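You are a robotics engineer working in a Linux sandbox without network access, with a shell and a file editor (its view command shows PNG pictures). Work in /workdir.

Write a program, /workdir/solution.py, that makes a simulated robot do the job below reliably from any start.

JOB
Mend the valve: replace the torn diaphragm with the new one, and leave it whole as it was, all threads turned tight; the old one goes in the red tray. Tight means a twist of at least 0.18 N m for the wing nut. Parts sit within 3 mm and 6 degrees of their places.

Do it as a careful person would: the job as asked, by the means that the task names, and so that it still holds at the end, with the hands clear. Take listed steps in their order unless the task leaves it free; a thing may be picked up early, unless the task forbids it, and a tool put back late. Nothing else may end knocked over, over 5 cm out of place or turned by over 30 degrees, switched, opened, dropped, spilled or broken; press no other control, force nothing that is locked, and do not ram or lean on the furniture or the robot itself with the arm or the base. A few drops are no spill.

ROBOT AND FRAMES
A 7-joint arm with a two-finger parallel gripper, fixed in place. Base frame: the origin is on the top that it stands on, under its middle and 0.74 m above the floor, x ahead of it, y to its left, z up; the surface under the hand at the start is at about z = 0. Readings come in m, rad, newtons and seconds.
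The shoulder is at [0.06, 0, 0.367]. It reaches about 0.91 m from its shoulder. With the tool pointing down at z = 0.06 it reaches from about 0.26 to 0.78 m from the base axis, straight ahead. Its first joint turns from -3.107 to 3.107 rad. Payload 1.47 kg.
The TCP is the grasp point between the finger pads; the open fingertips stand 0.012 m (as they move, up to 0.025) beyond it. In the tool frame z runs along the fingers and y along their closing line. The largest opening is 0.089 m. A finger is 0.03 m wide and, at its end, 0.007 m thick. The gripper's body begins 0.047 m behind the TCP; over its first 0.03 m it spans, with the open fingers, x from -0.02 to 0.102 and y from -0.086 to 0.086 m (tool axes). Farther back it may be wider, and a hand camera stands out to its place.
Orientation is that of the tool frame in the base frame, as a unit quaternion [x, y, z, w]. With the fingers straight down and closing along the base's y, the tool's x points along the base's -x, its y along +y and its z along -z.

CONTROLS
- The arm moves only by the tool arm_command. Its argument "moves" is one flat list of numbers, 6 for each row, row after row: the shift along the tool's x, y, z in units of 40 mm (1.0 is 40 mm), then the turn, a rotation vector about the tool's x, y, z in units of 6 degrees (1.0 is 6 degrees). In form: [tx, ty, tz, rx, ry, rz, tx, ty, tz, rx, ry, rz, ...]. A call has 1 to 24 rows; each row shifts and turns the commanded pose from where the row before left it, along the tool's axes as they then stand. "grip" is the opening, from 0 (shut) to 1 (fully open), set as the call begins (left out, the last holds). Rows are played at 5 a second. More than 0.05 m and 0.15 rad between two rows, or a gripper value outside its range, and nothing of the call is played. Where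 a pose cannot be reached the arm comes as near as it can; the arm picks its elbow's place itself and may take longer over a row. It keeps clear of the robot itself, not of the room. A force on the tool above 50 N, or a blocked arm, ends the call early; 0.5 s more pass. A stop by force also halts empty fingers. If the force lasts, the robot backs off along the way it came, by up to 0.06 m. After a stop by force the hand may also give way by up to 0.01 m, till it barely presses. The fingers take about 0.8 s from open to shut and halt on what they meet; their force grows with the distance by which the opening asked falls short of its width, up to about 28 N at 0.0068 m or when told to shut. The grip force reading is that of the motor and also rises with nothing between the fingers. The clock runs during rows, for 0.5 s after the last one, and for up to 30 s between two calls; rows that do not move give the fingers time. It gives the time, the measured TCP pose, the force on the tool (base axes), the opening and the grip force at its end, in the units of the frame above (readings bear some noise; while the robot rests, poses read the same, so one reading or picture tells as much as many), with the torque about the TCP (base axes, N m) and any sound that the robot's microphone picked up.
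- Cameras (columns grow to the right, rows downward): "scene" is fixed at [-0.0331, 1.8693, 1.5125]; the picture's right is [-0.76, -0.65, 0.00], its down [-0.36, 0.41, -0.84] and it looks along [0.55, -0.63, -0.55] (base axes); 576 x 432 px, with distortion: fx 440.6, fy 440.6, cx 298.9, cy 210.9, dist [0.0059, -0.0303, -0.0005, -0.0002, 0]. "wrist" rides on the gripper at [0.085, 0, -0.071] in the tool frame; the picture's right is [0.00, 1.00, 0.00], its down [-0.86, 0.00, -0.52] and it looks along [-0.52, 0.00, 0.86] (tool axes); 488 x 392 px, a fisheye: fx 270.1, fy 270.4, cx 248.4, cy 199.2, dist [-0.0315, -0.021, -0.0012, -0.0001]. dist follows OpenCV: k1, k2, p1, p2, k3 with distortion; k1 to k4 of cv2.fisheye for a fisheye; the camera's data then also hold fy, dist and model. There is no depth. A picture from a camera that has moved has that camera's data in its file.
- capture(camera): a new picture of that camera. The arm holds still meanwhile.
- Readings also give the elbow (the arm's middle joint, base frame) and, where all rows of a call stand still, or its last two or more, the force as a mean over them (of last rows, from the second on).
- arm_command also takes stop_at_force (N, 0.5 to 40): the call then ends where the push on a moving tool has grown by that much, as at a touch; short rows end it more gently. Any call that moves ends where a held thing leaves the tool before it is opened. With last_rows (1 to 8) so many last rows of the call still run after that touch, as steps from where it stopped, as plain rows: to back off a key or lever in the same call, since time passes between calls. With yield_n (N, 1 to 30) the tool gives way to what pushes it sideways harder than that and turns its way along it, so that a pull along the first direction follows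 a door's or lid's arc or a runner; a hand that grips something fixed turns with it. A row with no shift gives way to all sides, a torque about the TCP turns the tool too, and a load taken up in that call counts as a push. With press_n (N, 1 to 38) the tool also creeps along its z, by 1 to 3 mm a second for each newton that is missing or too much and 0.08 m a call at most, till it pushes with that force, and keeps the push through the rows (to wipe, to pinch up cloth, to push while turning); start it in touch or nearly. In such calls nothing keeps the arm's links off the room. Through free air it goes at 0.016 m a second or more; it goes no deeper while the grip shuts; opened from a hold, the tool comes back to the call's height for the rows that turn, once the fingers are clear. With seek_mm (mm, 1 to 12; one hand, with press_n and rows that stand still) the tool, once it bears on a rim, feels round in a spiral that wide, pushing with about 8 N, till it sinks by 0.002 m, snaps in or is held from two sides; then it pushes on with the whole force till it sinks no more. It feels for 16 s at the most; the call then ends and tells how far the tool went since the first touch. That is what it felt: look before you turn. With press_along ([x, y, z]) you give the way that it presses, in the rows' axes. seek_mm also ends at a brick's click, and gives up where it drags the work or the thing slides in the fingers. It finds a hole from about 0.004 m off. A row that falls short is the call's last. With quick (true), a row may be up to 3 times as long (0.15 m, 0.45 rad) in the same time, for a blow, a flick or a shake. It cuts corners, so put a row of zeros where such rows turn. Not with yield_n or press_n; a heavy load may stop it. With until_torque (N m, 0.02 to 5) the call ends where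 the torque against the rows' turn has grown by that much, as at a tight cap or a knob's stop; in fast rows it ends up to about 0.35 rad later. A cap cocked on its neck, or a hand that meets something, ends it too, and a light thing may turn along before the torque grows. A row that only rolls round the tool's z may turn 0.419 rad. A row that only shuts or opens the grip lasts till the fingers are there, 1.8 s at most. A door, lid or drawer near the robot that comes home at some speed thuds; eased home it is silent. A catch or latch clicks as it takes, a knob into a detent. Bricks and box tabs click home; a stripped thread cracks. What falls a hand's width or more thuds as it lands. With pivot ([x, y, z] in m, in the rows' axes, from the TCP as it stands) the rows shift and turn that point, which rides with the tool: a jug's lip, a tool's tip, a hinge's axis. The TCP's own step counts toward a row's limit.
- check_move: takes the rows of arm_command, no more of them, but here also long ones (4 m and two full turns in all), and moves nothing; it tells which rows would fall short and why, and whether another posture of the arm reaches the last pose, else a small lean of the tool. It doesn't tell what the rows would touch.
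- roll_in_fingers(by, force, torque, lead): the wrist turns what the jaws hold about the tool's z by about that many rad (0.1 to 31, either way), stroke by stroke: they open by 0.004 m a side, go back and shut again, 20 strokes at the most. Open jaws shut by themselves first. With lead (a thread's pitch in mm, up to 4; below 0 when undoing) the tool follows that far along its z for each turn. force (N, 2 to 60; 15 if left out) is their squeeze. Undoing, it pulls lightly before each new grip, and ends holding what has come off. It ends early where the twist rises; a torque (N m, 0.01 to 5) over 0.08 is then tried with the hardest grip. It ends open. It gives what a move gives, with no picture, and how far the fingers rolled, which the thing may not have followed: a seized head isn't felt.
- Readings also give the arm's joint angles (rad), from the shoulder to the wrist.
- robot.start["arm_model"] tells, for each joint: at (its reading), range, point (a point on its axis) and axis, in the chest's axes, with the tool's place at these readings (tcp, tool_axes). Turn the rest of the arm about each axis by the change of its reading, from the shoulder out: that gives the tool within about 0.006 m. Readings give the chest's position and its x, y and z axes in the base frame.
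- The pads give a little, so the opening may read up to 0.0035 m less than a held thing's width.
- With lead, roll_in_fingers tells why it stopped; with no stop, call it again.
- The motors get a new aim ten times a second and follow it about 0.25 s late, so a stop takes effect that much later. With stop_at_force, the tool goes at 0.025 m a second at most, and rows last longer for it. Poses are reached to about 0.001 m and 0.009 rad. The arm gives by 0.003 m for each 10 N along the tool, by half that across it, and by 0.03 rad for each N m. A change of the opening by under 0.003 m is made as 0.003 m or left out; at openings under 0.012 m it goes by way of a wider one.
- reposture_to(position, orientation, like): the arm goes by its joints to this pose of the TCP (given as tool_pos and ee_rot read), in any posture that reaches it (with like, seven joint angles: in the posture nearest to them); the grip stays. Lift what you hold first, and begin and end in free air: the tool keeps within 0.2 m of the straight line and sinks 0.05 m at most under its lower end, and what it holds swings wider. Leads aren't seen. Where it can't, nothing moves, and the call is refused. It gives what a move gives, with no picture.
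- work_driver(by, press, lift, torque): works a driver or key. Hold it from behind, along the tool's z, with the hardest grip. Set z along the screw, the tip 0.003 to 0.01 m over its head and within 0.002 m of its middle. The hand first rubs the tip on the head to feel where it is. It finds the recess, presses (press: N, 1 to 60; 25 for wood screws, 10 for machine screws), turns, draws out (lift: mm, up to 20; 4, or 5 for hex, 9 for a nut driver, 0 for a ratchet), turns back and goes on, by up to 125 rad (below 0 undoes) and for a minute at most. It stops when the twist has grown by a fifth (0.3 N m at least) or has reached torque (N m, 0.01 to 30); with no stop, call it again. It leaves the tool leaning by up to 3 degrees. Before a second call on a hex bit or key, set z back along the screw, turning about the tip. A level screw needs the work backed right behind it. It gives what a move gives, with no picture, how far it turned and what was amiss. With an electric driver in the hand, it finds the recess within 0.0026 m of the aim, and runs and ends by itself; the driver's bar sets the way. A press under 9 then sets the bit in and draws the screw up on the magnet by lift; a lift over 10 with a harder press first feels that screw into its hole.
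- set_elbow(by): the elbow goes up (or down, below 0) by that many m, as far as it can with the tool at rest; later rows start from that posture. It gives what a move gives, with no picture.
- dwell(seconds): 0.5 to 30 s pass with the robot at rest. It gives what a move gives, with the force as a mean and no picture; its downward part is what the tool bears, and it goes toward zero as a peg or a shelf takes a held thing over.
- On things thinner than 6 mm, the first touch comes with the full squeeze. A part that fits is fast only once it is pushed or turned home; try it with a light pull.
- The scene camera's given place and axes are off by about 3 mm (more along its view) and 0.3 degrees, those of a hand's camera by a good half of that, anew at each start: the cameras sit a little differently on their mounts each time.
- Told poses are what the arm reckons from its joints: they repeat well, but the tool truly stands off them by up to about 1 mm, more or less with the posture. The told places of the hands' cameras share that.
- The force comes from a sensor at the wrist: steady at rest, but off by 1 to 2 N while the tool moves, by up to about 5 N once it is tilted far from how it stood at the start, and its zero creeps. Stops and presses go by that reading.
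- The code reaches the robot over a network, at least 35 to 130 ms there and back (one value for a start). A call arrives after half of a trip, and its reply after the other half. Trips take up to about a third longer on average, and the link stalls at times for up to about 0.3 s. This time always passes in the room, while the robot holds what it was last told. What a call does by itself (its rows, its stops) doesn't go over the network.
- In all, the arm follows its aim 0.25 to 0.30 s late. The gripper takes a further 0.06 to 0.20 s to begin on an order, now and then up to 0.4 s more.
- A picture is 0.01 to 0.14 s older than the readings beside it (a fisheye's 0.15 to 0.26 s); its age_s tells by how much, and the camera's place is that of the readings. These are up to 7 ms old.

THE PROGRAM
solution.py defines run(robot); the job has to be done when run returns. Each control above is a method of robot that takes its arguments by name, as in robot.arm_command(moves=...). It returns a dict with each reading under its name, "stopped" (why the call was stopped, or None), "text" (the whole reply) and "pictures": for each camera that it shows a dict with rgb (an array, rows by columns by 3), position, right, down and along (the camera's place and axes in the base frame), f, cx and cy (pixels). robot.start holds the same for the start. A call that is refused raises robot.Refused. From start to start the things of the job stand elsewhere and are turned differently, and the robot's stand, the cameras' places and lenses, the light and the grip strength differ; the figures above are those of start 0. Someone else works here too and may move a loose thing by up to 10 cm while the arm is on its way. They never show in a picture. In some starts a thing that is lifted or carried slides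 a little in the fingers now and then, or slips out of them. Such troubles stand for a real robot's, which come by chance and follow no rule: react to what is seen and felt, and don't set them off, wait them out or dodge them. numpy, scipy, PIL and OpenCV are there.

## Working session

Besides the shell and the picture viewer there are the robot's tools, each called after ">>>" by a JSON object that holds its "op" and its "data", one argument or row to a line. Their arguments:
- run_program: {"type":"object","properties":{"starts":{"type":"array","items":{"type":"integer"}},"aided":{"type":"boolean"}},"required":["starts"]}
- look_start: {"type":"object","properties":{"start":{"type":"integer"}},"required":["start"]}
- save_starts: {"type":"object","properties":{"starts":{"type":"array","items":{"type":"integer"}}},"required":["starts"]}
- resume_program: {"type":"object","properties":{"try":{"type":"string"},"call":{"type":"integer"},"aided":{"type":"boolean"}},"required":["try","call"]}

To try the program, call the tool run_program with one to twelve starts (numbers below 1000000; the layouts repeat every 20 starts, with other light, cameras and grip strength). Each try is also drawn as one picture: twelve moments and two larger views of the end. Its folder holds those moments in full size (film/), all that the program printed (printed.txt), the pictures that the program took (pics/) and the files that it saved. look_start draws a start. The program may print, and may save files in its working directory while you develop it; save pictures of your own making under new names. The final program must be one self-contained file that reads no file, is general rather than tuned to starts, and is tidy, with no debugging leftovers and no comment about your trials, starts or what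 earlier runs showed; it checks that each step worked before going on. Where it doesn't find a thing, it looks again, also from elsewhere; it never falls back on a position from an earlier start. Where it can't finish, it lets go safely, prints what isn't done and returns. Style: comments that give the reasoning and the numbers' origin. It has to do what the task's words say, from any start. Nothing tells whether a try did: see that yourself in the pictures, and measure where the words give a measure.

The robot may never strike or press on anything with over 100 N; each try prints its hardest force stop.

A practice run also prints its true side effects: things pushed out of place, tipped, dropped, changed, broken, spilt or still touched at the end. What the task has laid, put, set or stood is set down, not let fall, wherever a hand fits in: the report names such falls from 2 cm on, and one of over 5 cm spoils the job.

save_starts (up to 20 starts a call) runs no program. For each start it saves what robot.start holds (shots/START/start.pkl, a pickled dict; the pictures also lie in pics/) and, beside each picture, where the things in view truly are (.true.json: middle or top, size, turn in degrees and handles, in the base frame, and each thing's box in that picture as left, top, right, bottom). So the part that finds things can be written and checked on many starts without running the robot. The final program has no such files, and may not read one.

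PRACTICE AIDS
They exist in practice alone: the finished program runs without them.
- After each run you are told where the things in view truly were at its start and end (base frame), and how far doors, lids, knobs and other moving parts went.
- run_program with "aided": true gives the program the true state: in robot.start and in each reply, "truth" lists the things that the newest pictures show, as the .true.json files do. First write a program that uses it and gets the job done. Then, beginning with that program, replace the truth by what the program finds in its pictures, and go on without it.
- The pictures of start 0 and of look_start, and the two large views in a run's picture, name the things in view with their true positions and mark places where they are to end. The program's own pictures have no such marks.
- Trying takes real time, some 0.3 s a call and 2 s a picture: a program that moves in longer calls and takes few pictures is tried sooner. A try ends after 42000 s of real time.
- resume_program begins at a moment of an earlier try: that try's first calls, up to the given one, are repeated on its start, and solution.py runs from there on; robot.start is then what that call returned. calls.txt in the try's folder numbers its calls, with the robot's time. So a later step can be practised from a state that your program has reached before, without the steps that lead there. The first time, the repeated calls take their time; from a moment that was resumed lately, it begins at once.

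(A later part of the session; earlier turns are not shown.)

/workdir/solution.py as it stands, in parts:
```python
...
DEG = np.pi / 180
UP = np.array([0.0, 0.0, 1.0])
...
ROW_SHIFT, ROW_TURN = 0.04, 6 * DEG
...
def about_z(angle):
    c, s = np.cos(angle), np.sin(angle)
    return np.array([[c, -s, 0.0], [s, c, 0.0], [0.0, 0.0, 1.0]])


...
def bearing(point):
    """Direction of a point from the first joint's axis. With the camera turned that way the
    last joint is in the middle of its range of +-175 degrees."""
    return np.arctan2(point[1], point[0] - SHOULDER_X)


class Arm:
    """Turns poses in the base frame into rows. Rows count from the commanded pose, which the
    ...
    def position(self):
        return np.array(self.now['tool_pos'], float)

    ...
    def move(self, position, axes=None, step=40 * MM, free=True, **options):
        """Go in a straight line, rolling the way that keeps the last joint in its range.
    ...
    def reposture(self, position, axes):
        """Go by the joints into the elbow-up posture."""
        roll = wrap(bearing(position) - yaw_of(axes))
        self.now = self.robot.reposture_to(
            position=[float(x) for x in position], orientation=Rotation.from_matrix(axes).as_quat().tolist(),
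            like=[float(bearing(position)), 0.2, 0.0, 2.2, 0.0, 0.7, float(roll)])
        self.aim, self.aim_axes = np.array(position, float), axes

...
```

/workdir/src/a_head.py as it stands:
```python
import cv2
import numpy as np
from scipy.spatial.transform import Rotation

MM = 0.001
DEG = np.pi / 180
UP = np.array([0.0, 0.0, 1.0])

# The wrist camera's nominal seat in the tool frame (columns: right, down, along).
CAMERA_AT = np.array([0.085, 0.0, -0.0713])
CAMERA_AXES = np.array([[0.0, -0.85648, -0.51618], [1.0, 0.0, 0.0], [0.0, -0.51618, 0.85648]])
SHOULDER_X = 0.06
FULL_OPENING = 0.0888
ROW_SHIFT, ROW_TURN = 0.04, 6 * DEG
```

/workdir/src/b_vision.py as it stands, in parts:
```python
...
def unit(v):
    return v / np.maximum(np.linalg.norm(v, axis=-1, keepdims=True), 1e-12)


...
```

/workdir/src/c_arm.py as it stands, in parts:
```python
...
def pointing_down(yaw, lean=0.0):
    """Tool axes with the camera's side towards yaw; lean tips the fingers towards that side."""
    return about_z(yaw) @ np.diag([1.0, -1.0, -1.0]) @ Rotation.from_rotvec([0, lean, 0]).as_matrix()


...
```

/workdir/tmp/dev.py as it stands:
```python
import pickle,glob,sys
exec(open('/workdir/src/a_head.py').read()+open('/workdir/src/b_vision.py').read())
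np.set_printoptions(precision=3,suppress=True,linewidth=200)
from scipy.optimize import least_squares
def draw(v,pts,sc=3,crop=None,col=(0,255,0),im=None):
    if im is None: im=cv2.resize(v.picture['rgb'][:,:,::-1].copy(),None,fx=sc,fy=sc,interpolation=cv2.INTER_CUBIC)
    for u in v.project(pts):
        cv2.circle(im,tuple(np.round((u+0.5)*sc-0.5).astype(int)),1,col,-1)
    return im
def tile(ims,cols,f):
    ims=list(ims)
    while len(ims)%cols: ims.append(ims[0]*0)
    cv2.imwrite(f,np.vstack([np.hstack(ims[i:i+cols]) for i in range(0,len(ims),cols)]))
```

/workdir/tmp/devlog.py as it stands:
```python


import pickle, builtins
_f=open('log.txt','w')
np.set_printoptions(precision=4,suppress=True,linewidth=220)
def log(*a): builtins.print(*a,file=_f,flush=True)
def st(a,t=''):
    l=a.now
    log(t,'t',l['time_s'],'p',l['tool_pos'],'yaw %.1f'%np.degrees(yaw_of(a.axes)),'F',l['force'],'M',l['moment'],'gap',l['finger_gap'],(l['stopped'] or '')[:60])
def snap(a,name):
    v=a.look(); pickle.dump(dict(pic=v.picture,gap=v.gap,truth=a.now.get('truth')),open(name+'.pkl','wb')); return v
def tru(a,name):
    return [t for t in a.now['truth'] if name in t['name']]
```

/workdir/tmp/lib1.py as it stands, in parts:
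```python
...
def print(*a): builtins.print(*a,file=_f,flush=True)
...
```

View /workdir/tmp/o.png

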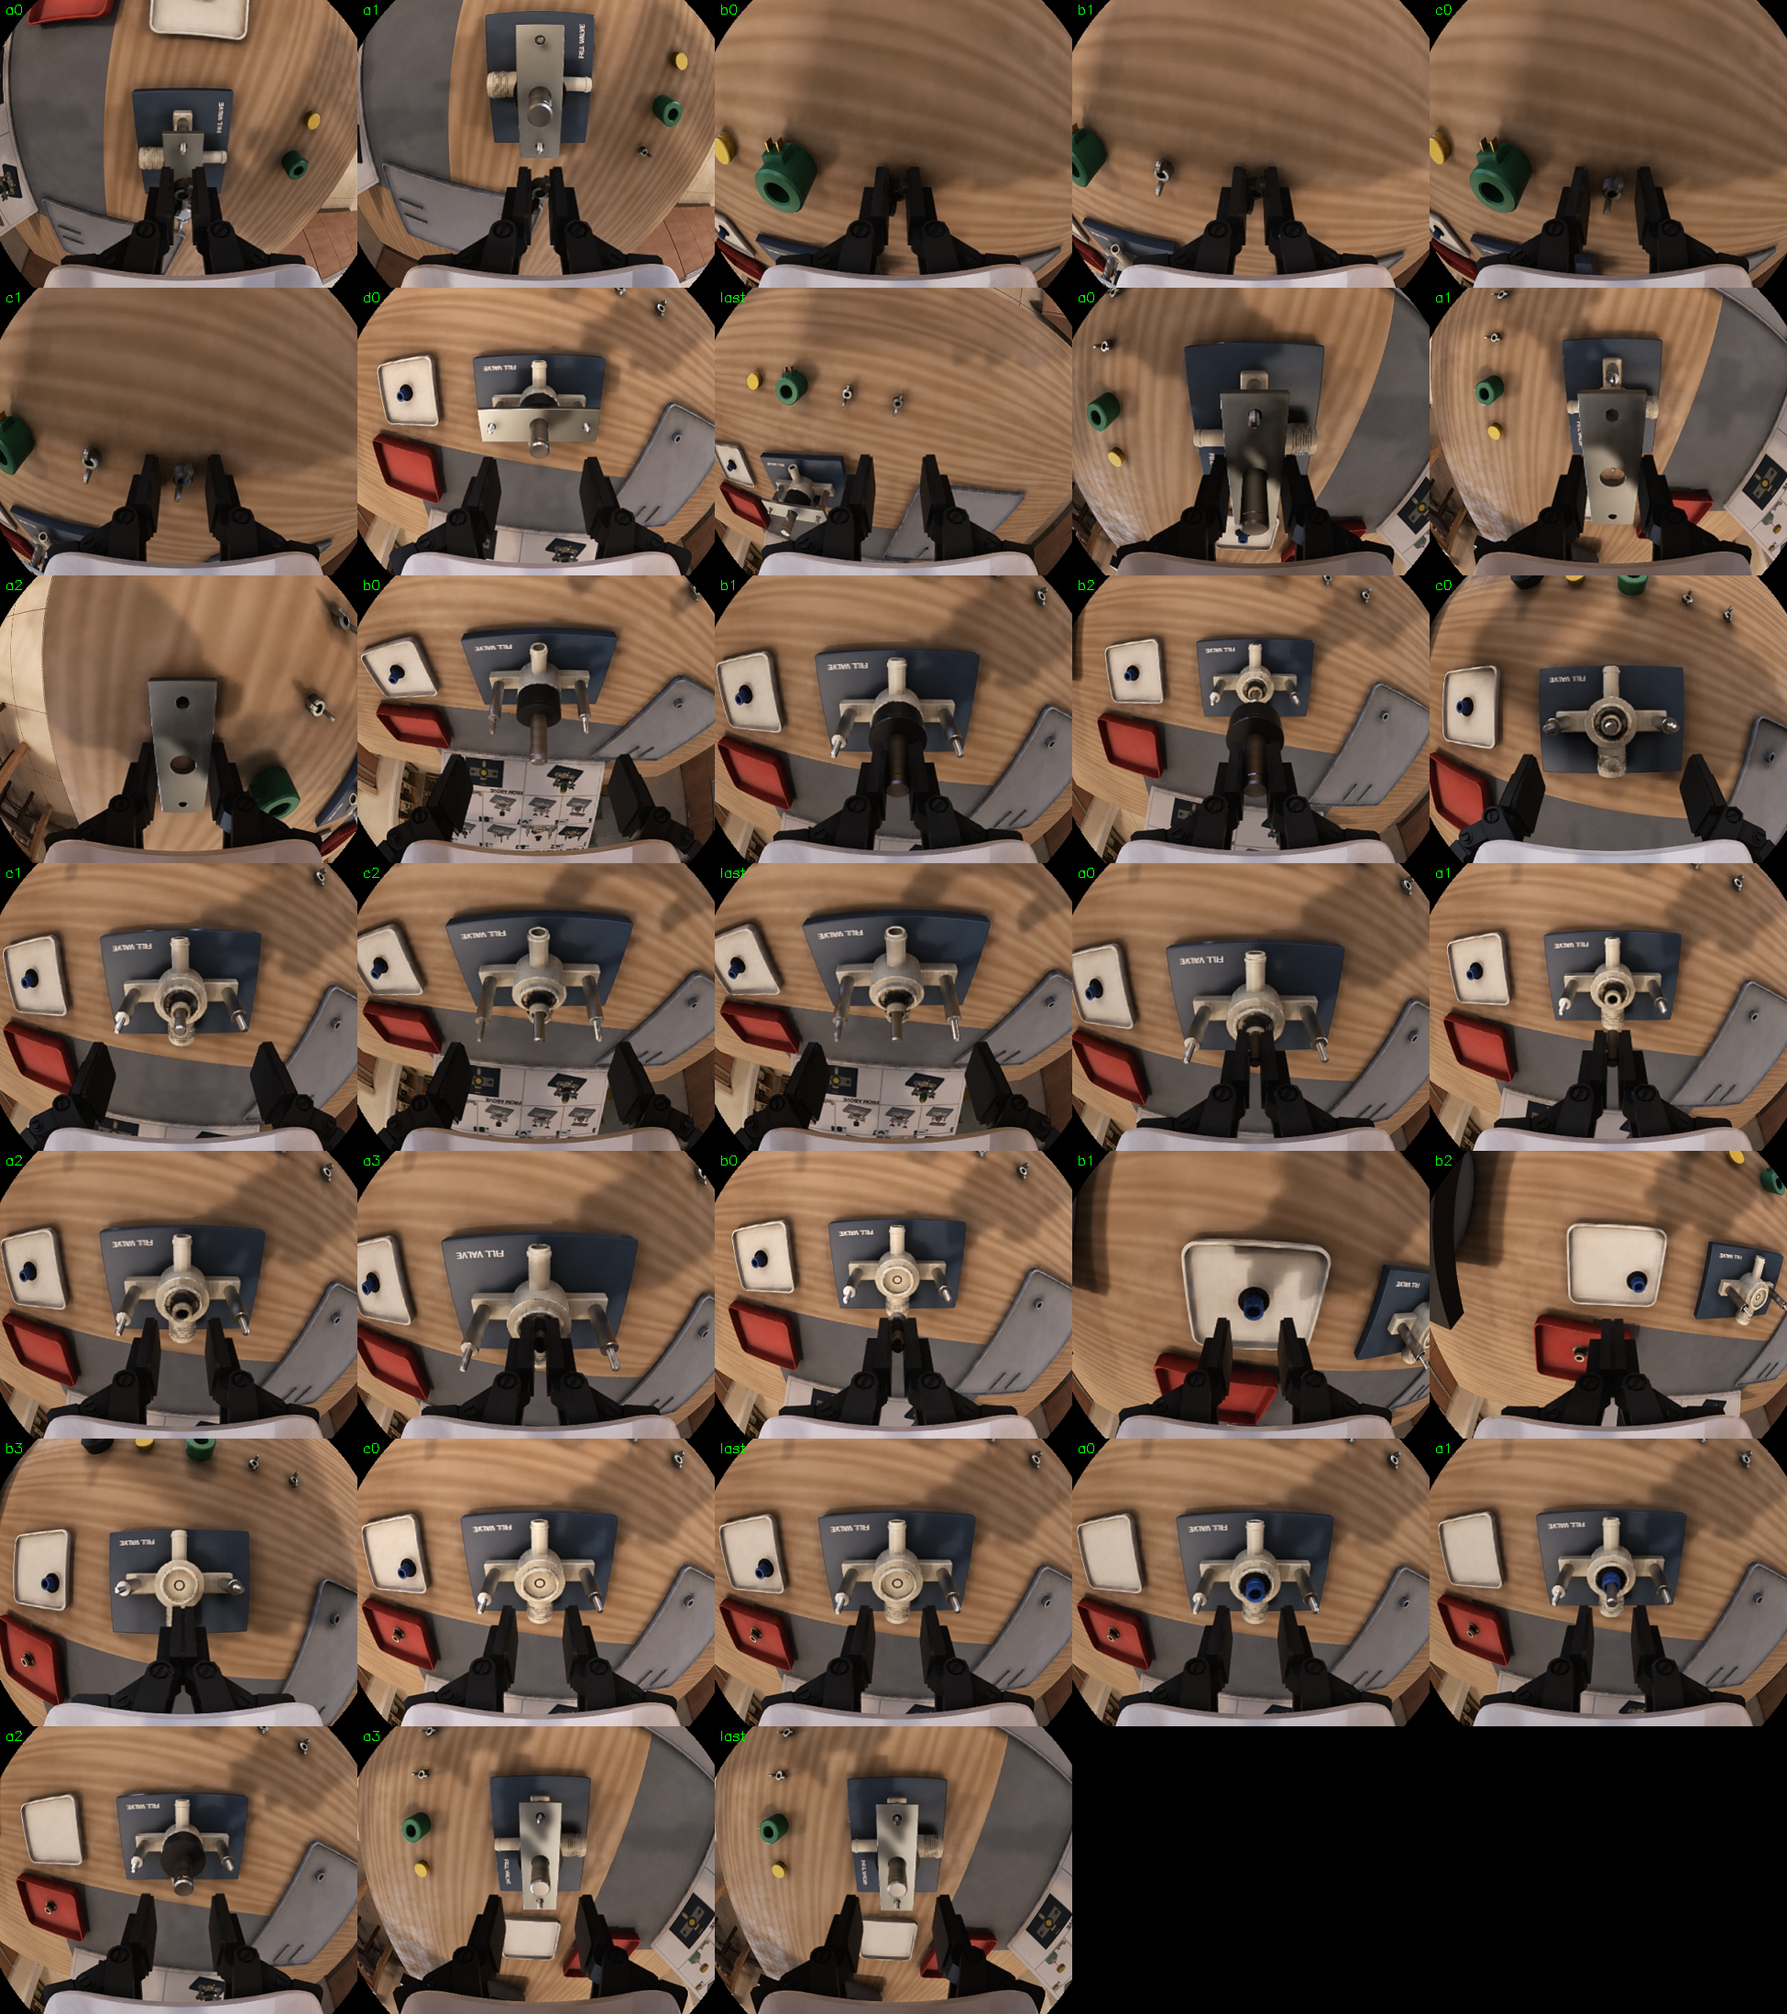

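```bash
cd /workdir && python3 -c "
import pickle,json,glob
s=pickle.load(open('shots/7/start.pkl','rb'))
print(s.keys())
m=s['arm_model']
for k,v in m.items():
    if isinstance(v,list) and isinstance(v[0],dict):
        for j in v: print(j)
    else: print(k,v)
for i in range(20):
    t=json.load(open(glob.glob('shots/%d/pics/*scene.true.json'%i)[0]))
    t=t if isinstance(t,list) else t.get('things',t)
    d={x['name']:x for x in t}
    f=lambda n:(d[n].get('centre') or d[n].get('middle'))[:2] if n in d else None
    print(i,f('fill valve body'),d['fill valve body']['yaw'],'D',f('new diaphragm'),'R',f('red tray'),'G',f('grey work tray'),'L',f('valve leaflet'))
"; cat runs/015_start7/log.txt | cut -c1-420
```

```text
dict_keys(['stopped', 'text', 'time_s', 'tool_pos', 'ee_rot', 'force', 'moment', 'finger_gap', 'grip_force', 'joint angles', 'elbow', 'chest position', 'chest axes', 'pictures', 'arm_model'])
at [1.56067, -0.56322, -1.21248, 2.3082, -0.58713, 1.12626, -2.45568]
range [[-3.05433, 3.05433], [-2.02458, 2.05949], [-3.05433, 3.05433], [-0.05236, 3.15905], [-3.05433, 3.05433], [-1.65806, 3.10669], [-3.05433, 3.05433]]
point [[0.06, 0.0, 0.0], [0.06, 0.0, 0.0], [0.0584, -0.1564, 0.2478], [0.1077, -0.1414, 0.2576], [0.3958, 0.0387, 0.1687], [0.3958, 0.0387, 0.1687], [0.4547, 0.0868, 0.0717]]
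axis [[0.0, 0.0, 1.0], [-0.9999, 0.0101, 0.0], [-0.0054, -0.5339, 0.8455], [-0.3428, 0.7953, 0.5], [0.699, 0.5715, -0.4298], [-0.633, 0.7741, -0.0002], [0.0004, 0.0001, -1.0]]
slides [False, False, False, False, False, False, False]
tcp [0.4547, 0.0868, -0.0781]
tool_axes [[-1.0, 0.0004, -0.0004], [0.0004, 1.0, 0.0001], [0.0004, 0.0001, -1.0]]
0 [0.546, -0.027] 138.0 D [0.331, -0.037] R None G None L None
1 [0.393, -0.123] -175.0 D [0.219, -0.113] R None G None L None
2 [0.435, -0.013] -173.0 D [0.277, 0.0] R None G None L None
3 [0.449, -0.11] 142.0 D [0.223, -0.134] R [0.189, -0.311] G [0.696, -0.249] L [0.462, -0.53]
4 [0.46, -0.109] 142.0 D [0.276, -0.034] R None G None L None
5 [0.414, -0.134] 131.0 D [0.22, -0.065] R None G [0.68, -0.21] L None
6 [0.52, -0.079] 139.0 D [0.332, -0.141] R [0.29, -0.315] G None L None
7 [0.355, -0.064] -121.0 D [0.187, -0.079] R None G [0.63, -0.21] L None
8 [0.497, -0.133] 165.0 D [0.328, -0.172] R [0.29, -0.315] G None L [0.549, -0.533]
9 [0.534, -0.232] 151.0 D [0.344, -0.183] R None G None L None
10 [0.518, -0.201] -158.0 D [0.341, -0.156] R None G None L None
11 [0.513, -0.158] 169.0 D [0.348, -0.07] R None G None L None
12 [0.464, -0.141] 151.0 D [0.287, -0.138] R [0.24, -0.315] G None L None
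13 [0.532, -0.25] -155.0 D [0.323, -0.145] R None G None L None
14 [0.357, -0.155] 130.0 D [0.177, -0.127] R None G [0.649, -0.21] L None
15 [0.493, -0.002] -136.0 D [0.317, -0.039] R [0.29, -0.215] G None L [0.565, -0.432]
16 [0.394, -0.246] 145.0 D [0.219, -0.127] R None G None L None
17 [0.501, -0.045] -168.0 D [0.312, -0.067] R None G None L None
18 [0.362, -0.141] -166.0 D [0.188, -0.149] R [0.14, -0.315] G None L [0.417, -0.537]
19 [0.497, -0.223] 178.0 D [0.334, -0.11] R None G None L None
survey t 4.3 p [0.4703, -0.0796, 0.3398] yaw -0.3 F [0.2, -0.1, 0.1] M [0.02, 0.03, 0.0] gap 0.0888 
[-0.18, -0.18, -0.01, 2.197, -0.005, 1.124, -0.182]
[-0.759, -0.332, 0.115, 3.168, -1.248, -0.209, 0.848]
captop t 40.9 p [0.3374, -0.0606, 0.1411] yaw -12.1 F [-1.1, 0.2, 2.6] M [-0.01, 0.04, 0.01] gap 0.0 stopped in row 17: the force on the tool changed by as much 
grip t 47.0 p [0.3551, -0.0638, 0.1317] yaw -12.2 F [0.0, 1.6, 0.5] M [0.01, -0.03, 0.01] gap 0.0235 
pull t 48.6 p [0.355, -0.0638, 0.1317] yaw -12.2 F [2.5, 0.2, -3.1] M [-0.04, -0.07, 0.01] gap 0.0235 
pull t 50.2 p [0.3548, -0.064, 0.1339] yaw -12.3 F [-0.2, -0.1, 0.1] M [0.01, -0.03, 0.0] gap 0.0235 
pull t 51.0 p [0.3548, -0.064, 0.1339] yaw -12.2 F [-0.3, 0.0, 0.0] M [-0.01, -0.05, 0.0] gap 0.0235 
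pull t 51.8 p [0.355, -0.0639, 0.1345] yaw -12.2 F [-0.2, -0.2, -0.1] M [0.03, -0.03, 0.0] gap 0.0235 
pull t 52.6 p [0.3551, -0.064, 0.1356] yaw -12.2 F [-0.3, -0.1, 0.1] M [0.02, -0.04, 0.0] gap 0.0235 
pull t 53.4 p [0.3549, -0.0638, 0.1368] yaw -12.2 F [0.0, 0.2, -0.1] M [-0.03, 0.0, 0.0] gap 0.0235 
pull t 54.1 p [0.3544, -0.0645, 0.1378] yaw -12.3 F [0.0, 0.1, 0.0] M [-0.01, 0.0, 0.0] gap 0.0235 
pull t 54.9 p [0.355, -0.0639, 0.1387] yaw -12.3 F [0.1, 0.2, 0.0] M [-0.03, 0.01, -0.01] gap 0.0235 
push t 57.5 p [0.355, -0.0643, 0.1327] yaw -12.3 F [-0.5, 0.1, 1.4] M [0.04, 0.02, 0.0] gap 0.0235 stopped in row 9: the force on the tool changed by as much a
['chest axes: [[1.0, 0.0, 0.0], [0.0, 1.0, 0.0], [0.0, 0.0, 1.0]]', "stopped in row 9: the force on the tool changed by as much as was asked; the commanded pose now lies on the row's line, as far along as the tool got"]
0 would fall short: row 1, 2 (row 1: joint 4 at its end (1 is at the shoulder); short by 0.028 m and 0.052 rad; another posture of the arm reaches the last pose)
90 would fall short: row 1, 2 (row 1: joint 4 at its end (1 is at the shoulder); short by 0.025 m and 0.175 rad; no clear posture reaches the last pose from here; it does with the tool turned by [0.279, 0.436, 0.0] rad about the base axes)
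-90 would fall short: row 1, 2 (row 1: joint 2, 4 at its end (1 is at the shoulder); short by 0.021 m and 0.227 rad; no clear posture reaches the last pose from here; it does with the tool turned by [-0.122, 0.506, 0.0] rad about the base axes)
170 would fall short: row 1, 2 (row 1: joint 2, 4 at its end (1 is at the shoulder); short by 0.019 m and 0.244 rad; no clear posture reaches the last pose from here; it does with the tool turned by [-0.035, 0.524, 0.0] rad about the base axes)
```

```bash
cd /workdir && cat > tmp/kin.py <<'E'
exec(open('/workdir/tmp/dev.py').read())
M=pickle.load(open('/workdir/shots/7/start.pkl','rb'))['arm_model']
at=np.array(M['at']); PT=np.array(M['point']); AX=unit(np.array(M['axis'])); RG=np.array(M['range'])
def fk(q,full=False):
    R=np.eye(3); t=np.zeros(3); pts=[]
    for i in range(7):
        pts.append(R@PT[i]+t+[0,0,.367])
        r=Rotation.from_rotvec(AX[i]*(q[i]-at[i])).as_matrix()
        t=t+R@(PT[i]-r@PT[i]); R=R@r
    p=R@np.array(M['tcp'])+t+[0,0,.367]; A=R@np.array(M['tool_axes']).T
    return (p,A,np.array(pts)) if full else (p,A)
def ik(p,A,q0,w=0.01):
    def r(q):
        P,B=fk(q); return np.r_[(P-p)*10,Rotation.from_matrix(A.T@B).as_rotvec(),w*(q-q0)]
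    s=least_squares(r,np.clip(q0,RG[:,0]+.01,RG[:,1]-.01),bounds=(RG[:,0],RG[:,1]))
    return s.x,np.linalg.norm(s.fun[:3])/10,np.linalg.norm(s.fun[3:6])
if __name__=='__main__':
    print(fk([-0.18, -0.18, -0.01, 2.197, -0.005, 1.124, -0.182],True))
    for z in [.037,.08,.13,.2]:
      for r in [.14,.16,.18,.2,.22,.24,.26,.28,.30,.35,.45,.55,.6,.65]:
        q,e,f=ik(np.array([.06+r,0,z]),pointing_down(0),np.array([0,.2,0,2.6,0,.2,0]),0.001)
        print(z,r,q,'%.4f %.3f'%(e,f), fk(q,True)[2][[3,4]].round(3).tolist())
E
python3 tmp/kin.py
```

```text
(array([ 0.47, -0.08,  0.34]), array([[ 1.   , -0.006,  0.   ],
       [-0.006, -1.   , -0.003],
       [ 0.   ,  0.003, -1.   ]]), array([[ 0.06 ,  0.   ,  0.367],
       [ 0.06 ,  0.   ,  0.367],
       [ 0.008,  0.009,  0.655],
       [ 0.059, -0.   ,  0.665],
       [ 0.395, -0.065,  0.587],
       [ 0.395, -0.065,  0.587],
       [ 0.47 , -0.079,  0.49 ]]))Traceback (most recent call last):
  File "/workdir/tmp/kin.py", line 21, in <module>
    q,e,f=ik(np.array([.06+r,0,z]),pointing_down(0),np.array([0,.2,0,2.6,0,.2,0]),0.001)
                                   ^^^^^^^^^^^^^
NameError: name 'pointing_down' is not defined
```

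```bash
cd /workdir && sed -i "s#exec(open('/workdir/src/a_head.py').read()+open('/workdir/src/b_vision.py').read())#exec(''.join(open(f).read() for f in sorted(glob.glob('/workdir/src/*.py'))))#" tmp/dev.py && python3 tmp/kin.py | tail -56
```

```text
0.037 0.14 [ 1.167  0.353 -0.608  2.994  2.197  0.246 -1.623] 0.0000 0.000 [[0.143, 0.118, 0.627], [0.204, 0.076, 0.284]]
0.037 0.16 [ 1.035  0.347 -0.54   2.946  2.106  0.205 -1.593] 0.0000 0.000 [[0.156, 0.108, 0.627], [0.222, 0.076, 0.284]]
0.037 0.18 [ 0.892  0.342 -0.449  2.9    2.008  0.162 -1.547] 0.0000 0.000 [[0.167, 0.097, 0.627], [0.238, 0.076, 0.284]]
0.037 0.2 [ 0.729  0.338 -0.33   2.857  1.897  0.114 -1.482] 0.0000 0.000 [[0.179, 0.083, 0.627], [0.253, 0.076, 0.284]]
0.037 0.22 [ 0.516  0.335 -0.158  2.82   1.756  0.053 -1.388] 0.0000 0.000 [[0.191, 0.065, 0.627], [0.266, 0.075, 0.284]]
0.037 0.24 [ 0.     0.284  0.     2.991  0.    -0.133  0.   ] 0.0000 0.000 [[0.192, -0.0, 0.634], [0.224, 0.0, 0.284]]
0.037 0.26 [ 0.     0.298 -0.     2.93   0.    -0.086  0.   ] 0.0000 0.000 [[0.196, -0.0, 0.632], [0.244, 0.0, 0.284]]
0.037 0.28 [ 0.     0.315 -0.     2.868  0.    -0.042  0.   ] 0.0000 0.000 [[0.201, -0.0, 0.629], [0.264, 0.0, 0.284]]
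0.037 0.3 [ 0.     0.336 -0.     2.805  0.     0.001  0.   ] 0.0000 0.000 [[0.206, -0.0, 0.626], [0.284, 0.0, 0.284]]
0.037 0.35 [ 0.     0.398 -0.     2.642  0.     0.102  0.   ] 0.0000 0.000 [[0.222, -0.0, 0.617], [0.334, 0.0, 0.284]]
0.037 0.45 [ 0.     0.555 -0.     2.288 -0.     0.299  0.   ] 0.0000 0.000 [[0.259, -0.0, 0.588], [0.434, 0.0, 0.284]]
0.037 0.55 [ 0.     0.754 -0.     1.877 -0.     0.511  0.   ] 0.0000 0.000 [[0.299, -0.0, 0.545], [0.534, 0.0, 0.284]]
0.037 0.6 [-0.     0.876 -0.     1.632 -0.     0.633  0.   ] 0.0000 0.000 [[0.319, -0.0, 0.514], [0.584, 0.0, 0.284]]
0.037 0.65 [-0.     1.029 -0.     1.334 -0.     0.779  0.   ] 0.0000 0.000 [[0.338, -0.0, 0.473], [0.634, 0.0, 0.284]]
0.08 0.14 [ 0.856 -0.878 -1.643  3.159 -1.571  0.939  0.826] 0.0053 0.090 [[-0.05, -0.206, 0.551], [0.175, -0.056, 0.328]]
0.08 0.16 [ 0.853 -0.622 -1.557  3.159 -1.571  0.627  0.874] 0.0008 0.008 [[-0.012, -0.163, 0.606], [0.174, -0.058, 0.327]]
0.08 0.18 [ 0.54  -0.14  -0.948  3.159 -1.056  0.131  0.649] 0.0000 0.000 [[0.073, -0.042, 0.661], [0.179, -0.046, 0.327]]
0.08 0.2 [ 0.178 -0.089 -0.341  3.159 -0.421  0.073  0.258] 0.0000 0.000 [[0.086, -0.013, 0.663], [0.186, -0.019, 0.327]]
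0.08 0.22 [ 0.    -0.045  0.     3.107  0.     0.08   0.   ] 0.0000 0.000 [[0.099, -0.0, 0.662], [0.204, 0.0, 0.327]]
0.08 0.24 [0.    0.001 0.    3.041 0.    0.099 0.   ] 0.0000 0.000 [[0.113, -0.0, 0.66], [0.224, 0.0, 0.327]]
0.08 0.26 [ 0.     0.044 -0.     2.976  0.     0.122  0.   ] 0.0000 0.000 [[0.125, -0.0, 0.657], [0.244, 0.0, 0.327]]
0.08 0.28 [ 0.     0.086 -0.     2.91  -0.     0.146  0.   ] 0.0000 0.000 [[0.137, -0.0, 0.654], [0.264, 0.0, 0.327]]
0.08 0.3 [ 0.     0.126 -0.     2.844 -0.     0.172  0.   ] 0.0000 0.000 [[0.149, -0.0, 0.651], [0.284, 0.0, 0.327]]
0.08 0.35 [ 0.     0.226 -0.     2.675 -0.     0.242  0.   ] 0.0000 0.000 [[0.177, -0.0, 0.641], [0.334, 0.0, 0.327]]
0.08 0.45 [ 0.     0.427 -0.     2.315 -0.     0.4    0.   ] 0.0000 0.000 [[0.229, -0.0, 0.612], [0.434, 0.0, 0.327]]
0.08 0.55 [ 0.     0.65  -0.     1.903 -0.     0.589  0.   ] 0.0000 0.000 [[0.279, -0.0, 0.569], [0.534, 0.0, 0.327]]
0.08 0.6 [-0.     0.781 -0.     1.659 -0.     0.702  0.   ] 0.0000 0.000 [[0.304, -0.0, 0.538], [0.584, 0.0, 0.327]]
0.08 0.65 [-0.     0.938 -0.     1.365 -0.     0.839  0.   ] 0.0000 0.000 [[0.327, -0.0, 0.498], [0.634, 0.0, 0.327]]
0.13 0.14 [ 0.762 -2.025 -1.633  3.159 -1.531  2.106  0.826] 0.0042 0.114 [[-0.093, -0.219, 0.236], [0.181, -0.056, 0.382]]
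0.13 0.16 [ 0.769 -1.933 -1.617  3.159 -1.571  1.97   0.802] 0.0019 0.051 [[-0.1, -0.228, 0.261], [0.182, -0.055, 0.38]]
0.13 0.18 [ 0.717 -1.161 -1.304  3.159 -1.311  1.156  0.735] 0.0000 0.000 [[-0.105, -0.211, 0.497], [0.184, -0.051, 0.377]]
0.13 0.2 [ 0.39  -0.573 -0.675  3.159 -0.692  0.559  0.41 ] 0.0000 0.000 [[-0.043, -0.078, 0.635], [0.19, -0.03, 0.377]]
0.13 0.22 [ 0.    -0.408  0.     3.124  0.     0.425  0.   ] 0.0000 0.000 [[-0.008, -0.0, 0.657], [0.204, 0.0, 0.377]]
0.13 0.24 [ 0.    -0.316  0.     3.057  0.     0.401  0.   ] 0.0000 0.000 [[0.019, -0.0, 0.662], [0.224, 0.0, 0.377]]
0.13 0.26 [ 0.    -0.238  0.     2.99   0.     0.39   0.   ] 0.0000 0.000 [[0.042, -0.0, 0.664], [0.244, 0.0, 0.377]]
0.13 0.28 [ 0.    -0.168  0.     2.922  0.     0.387  0.   ] 0.0000 0.000 [[0.063, -0.0, 0.665], [0.264, 0.0, 0.377]]
0.13 0.3 [ 0.    -0.105  0.     2.855  0.     0.391  0.   ] 0.0000 0.000 [[0.082, -0.0, 0.664], [0.284, 0.0, 0.377]]
0.13 0.35 [ 0.     0.037 -0.     2.684 -0.     0.42   0.   ] 0.0000 0.000 [[0.123, -0.0, 0.658], [0.334, 0.0, 0.377]]
0.13 0.45 [ 0.     0.288 -0.     2.323 -0.     0.531  0.   ] 0.0000 0.000 [[0.194, -0.0, 0.633], [0.434, 0.0, 0.377]]
0.13 0.55 [-0.     0.54  -0.     1.91  -0.     0.691  0.   ] 0.0000 0.000 [[0.256, -0.0, 0.591], [0.534, 0.0, 0.377]]
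0.13 0.6 [-0.     0.681 -0.     1.667 -0.     0.794  0.   ] 0.0000 0.000 [[0.285, -0.0, 0.562], [0.584, 0.0, 0.377]]
0.13 0.65 [-0.     0.846 -0.     1.374 -0.     0.922  0.   ] 0.0000 0.000 [[0.314, -0.0, 0.522], [0.634, 0.0, 0.377]]
0.2 0.14 [ 0.843 -2.025 -1.027  3.159 -1.018  2.017  0.86 ] 0.0001 0.002 [[-0.09, -0.235, 0.263], [0.151, -0.058, 0.447]]
0.2 0.16 [ 0.609 -1.517 -0.842  3.159 -0.842  1.505  0.622] 0.0000 0.000 [[-0.156, -0.198, 0.418], [0.158, -0.044, 0.447]]
0.2 0.18 [ 0.236 -1.09  -0.351  3.159 -0.354  1.074  0.243] 0.0000 0.000 [[-0.166, -0.073, 0.546], [0.166, -0.018, 0.447]]
0.2 0.2 [ 0.    -0.898  0.     3.114  0.     0.926  0.   ] 0.0000 0.000 [[-0.136, -0.0, 0.591], [0.184, 0.0, 0.447]]
0.2 0.22 [ 0.    -0.762  0.     3.056  0.     0.848  0.   ] 0.0000 0.000 [[-0.104, -0.0, 0.615], [0.204, 0.0, 0.447]]
0.2 0.24 [ 0.    -0.644  0.     2.996  0.     0.79   0.   ] 0.0000 0.000 [[-0.074, -0.0, 0.633], [0.224, 0.0, 0.447]]
0.2 0.26 [ 0.    -0.541  0.     2.935  0.     0.748  0.   ] 0.0000 0.000 [[-0.046, -0.0, 0.645], [0.244, 0.0, 0.447]]
0.2 0.28 [ 0.    -0.449  0.     2.872  0.     0.718  0.   ] 0.0000 0.000 [[-0.02, -0.0, 0.654], [0.264, 0.0, 0.447]]
0.2 0.3 [ 0.    -0.365  0.     2.809  0.     0.698  0.   ] 0.0000 0.000 [[0.004, -0.0, 0.659], [0.284, 0.0, 0.447]]
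0.2 0.35 [-0.    -0.182  0.     2.645  0.     0.679  0.   ] 0.0000 0.000 [[0.058, -0.0, 0.665], [0.334, 0.0, 0.447]]
0.2 0.45 [-0.     0.124 -0.     2.291 -0.     0.727  0.   ] 0.0000 0.000 [[0.148, -0.0, 0.651], [0.434, 0.0, 0.447]]
0.2 0.55 [-0.     0.412 -0.     1.88  -0.     0.85   0.   ] 0.0000 0.000 [[0.225, -0.0, 0.615], [0.534, 0.0, 0.447]]
0.2 0.6 [-0.     0.566 -0.     1.635 -0.     0.94   0.   ] 0.0000 0.000 [[0.262, -0.0, 0.586], [0.584, 0.0, 0.447]]
0.2 0.65 [-0.     0.745  0.     1.337 -0.     1.06   0.   ] 0.0000 0.000 [[0.297, -0.0, 0.547], [0.634, 0.0, 0.447]]
```

```bash
cd /workdir && ls runs/015_start7/film | head -20; python3 - <<'E'
import cv2,glob
fs=sorted(glob.glob('/workdir/runs/015_start7/film/*'))
import numpy as np
ims=[cv2.imread(f) for f in fs]
print([i.shape for i in ims])
cv2.imwrite('/workdir/tmp/o.png',np.hstack([ims[2],ims[-3]]) if ims[2].shape==ims[-3].shape else ims[-1])
E
```

```text
00_0s.png
01_7s.png
02_12s.png
03_18s.png
04_26s.png
05_36s.png
06_36s.png
07_41s.png
08_47s.png
09_53s.png
10_59s.png
11_60s.png
[(400, 640, 3), (400, 640, 3), (400, 640, 3), (400, 640, 3), (400, 640, 3), (400, 640, 3), (400, 640, 3), (400, 640, 3), (400, 640, 3), (400, 640, 3), (400, 640, 3), (400, 640, 3)]
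```

View /workdir/runs/015_start7/film.png

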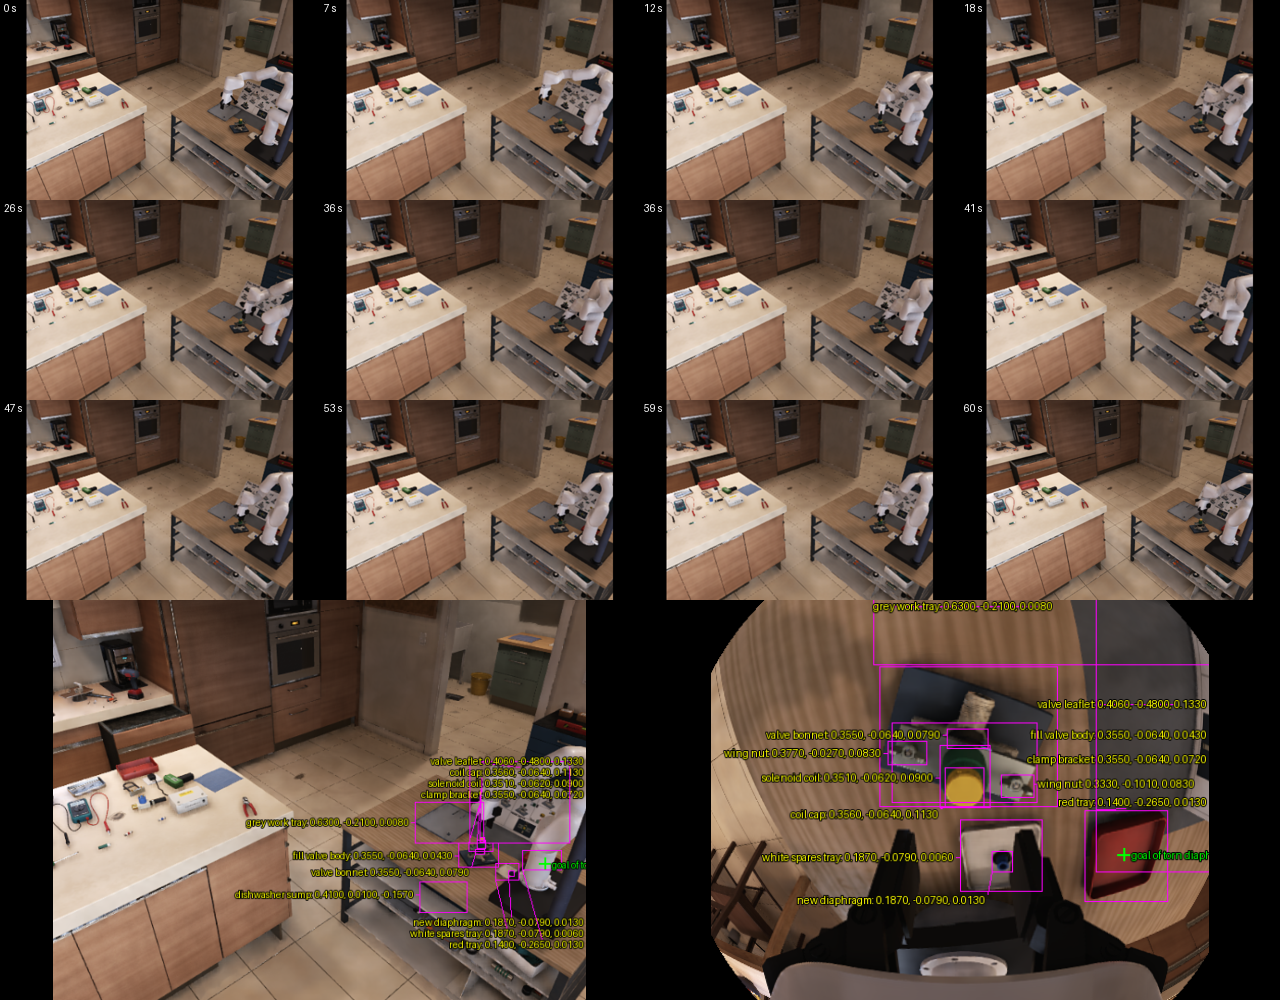

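```bash
cd /workdir && cat > tmp/m.py <<'E'
def chk(a,poses):
    rows=[];p,R=a.aim,a.aim_axes
    for P,A in poses:
        rows.append([*(R.T@(P-p)/0.04),*(Rotation.from_matrix(R.T@A).as_rotvec()/ROW_TURN)]); p,R=P,A
    return a.robot.check_move(moves=[float(x) for q in rows for x in q])
def run(robot):
    a=Arm(robot)
    a.move([*a.position[:2],max(a.position[2],0.34)])
    a.reposture([0.47,-0.08,0.34],pointing_down(0))
    b=tru(a,'valve body')[0] if 0 else None
    snap(a,'s0')
    D=np.array([*tru(a,'new diaph')[0]['centre'][:2],0]); az=bearing(D); rad=about_z(az)[:,0]
    a.move(np.array([.06,0,.24])+rad*.3,pointing_down(az),opening=0.032)
    for dr in [0,-0.035]:
      for dy in [0,45,-45,90,-90]:
        for lean in [0,15,22,30,38]:
            R=pointing_down(az+dy*DEG,-lean*DEG); P=D+rad*dr
            r=chk(a,[(P+UP*0.2+rad*0.03,R),(P+UP*0.1,R),(P+UP*0.04,R)]); log(dr,dy,lean,r['text'][:230])
            if 'every row' in r['text']: break
    log({k:v for k,v in r.items()})
    for like in ([az,0.0,0,2.8,2.9,-0.5,-2.9],[az+.6,0.0,-.4,2.8,2.0,0.3,-1.6],[az-.6,0.0,.4,2.8,-2.0,0.3,1.6]):
        P=np.array([.06,0,.24])+rad*.25; R=pointing_down(az)
        try:
            a.now=robot.reposture_to(position=P.tolist(),orientation=Rotation.from_matrix(R).as_quat().tolist(),like=[float(x) for x in like]); a.aim,a.aim_axes=P,R
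        except robot.Refused as e: log('refused',e); continue
        st(a,'rep'); log(a.now['joint angles'])
        for dr in [0,-0.035]:
            r=chk(a,[(D+rad*dr+UP*0.2,R),(D+rad*dr+UP*0.1,R),(D+rad*dr+UP*0.037,R)]); log(dr,r['text'][:230])
E
cat src/[abc]_*.py tmp/devlog.py tmp/m.py > solution.py
```

```text
(no output)
```

>>> {"op": "run_program", "data": {
  "starts": [7,14],
  "aided": true
}}

```text
start 7: the program ran to its end; ended at 20 s after 56 calls; force stops 0; side effects: none; picture: runs/016_start7/film.png
truly, at the start (base frame, m): fill valve body middle [0.355, -0.064, 0.043], turned -121.0 degrees; new diaphragm middle [0.187, -0.079, 0.013], turned 175.0 degrees; valve bonnet middle [0.355, -0.064, 0.079], turned -121.0 degrees; clamp bracket middle [0.355, -0.064, 0.072], turned -121.0 degrees; solenoid coil middle [0.351, -0.062, 0.09], turned -121.0 degrees; wing nut middle [0.377, -0.027, 0.083], turned -121.0 degrees; wing nut middle [0.333, -0.101, 0.083], turned -121.0 degrees; coil cap middle [0.355, -0.064, 0.112], turned -121.0 degrees; scrap top [0.14, -0.265, 0.004], turned 180.0 degrees; white spares tray middle [0.187, -0.079, 0.006], turned 175.0 degrees; grey work tray middle [0.63, -0.21, 0.008], turned 180.0 degrees
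truly, at the end (base frame, m): fill valve body middle [0.355, -0.064, 0.043], turned -121.0 degrees; new diaphragm middle [0.187, -0.079, 0.013], turned 175.0 degrees; valve bonnet middle [0.355, -0.064, 0.079], turned -121.0 degrees; clamp bracket middle [0.355, -0.064, 0.072], turned -121.0 degrees; solenoid coil middle [0.351, -0.062, 0.09], turned -121.0 degrees; wing nut middle [0.377, -0.027, 0.083], turned -121.0 degrees; wing nut middle [0.333, -0.101, 0.083], turned -121.0 degrees; coil cap middle [0.355, -0.064, 0.112], turned -121.0 degrees; scrap top [0.14, -0.265, 0.004], turned 180.0 degrees; white spares tray middle [0.187, -0.079, 0.006], turned 175.0 degrees; red tray middle [0.14, -0.265, 0.013], turned 180.0 degrees; valve leaflet middle [0.406, -0.48, 0.133], turned 178.0 degrees; grey work tray middle [0.63, -0.21, 0.008], turned 180.0 degrees

start 14: the program ran to its end; ended at 22 s after 52 calls; force stops 0; side effects: none; picture: runs/016_start14/film.png
truly, at the start (base frame, m): fill valve body middle [0.357, -0.155, 0.043], turned 130.0 degrees; new diaphragm middle [0.177, -0.127, 0.013], turned 165.0 degrees; clamp bracket middle [0.357, -0.155, 0.072], turned 130.0 degrees; solenoid coil middle [0.361, -0.152, 0.09], turned 130.0 degrees; wing nut middle [0.384, -0.188, 0.083], turned 130.0 degrees; wing nut middle [0.329, -0.122, 0.083], turned 130.0 degrees; coil cap middle [0.357, -0.155, 0.112], turned 130.0 degrees; scrap top [0.14, -0.265, 0.004], turned 180.0 degrees; grey work tray middle [0.649, -0.21, 0.008], turned -180.0 degrees; white spares tray middle [0.177, -0.127, 0.006], turned 165.0 degrees
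truly, at the end (base frame, m): fill valve body middle [0.357, -0.155, 0.043], turned 130.0 degrees; new diaphragm middle [0.177, -0.127, 0.013], turned 165.0 degrees; valve bonnet middle [0.357, -0.155, 0.079], turned 130.0 degrees; clamp bracket middle [0.357, -0.155, 0.072], turned 130.0 degrees; solenoid coil middle [0.361, -0.152, 0.09], turned 130.0 degrees; wing nut middle [0.384, -0.188, 0.083], turned 130.0 degrees; wing nut middle [0.329, -0.122, 0.083], turned 130.0 degrees; coil cap middle [0.357, -0.155, 0.112], turned 130.0 degrees; scrap top [0.14, -0.265, 0.004], turned 180.0 degrees; white spares tray middle [0.177, -0.127, 0.006], turned 165.0 degrees; red tray middle [0.14, -0.265, 0.013], turned 180.0 degrees; valve leaflet middle [0.385, -0.485, 0.133], turned -179.0 degrees
```

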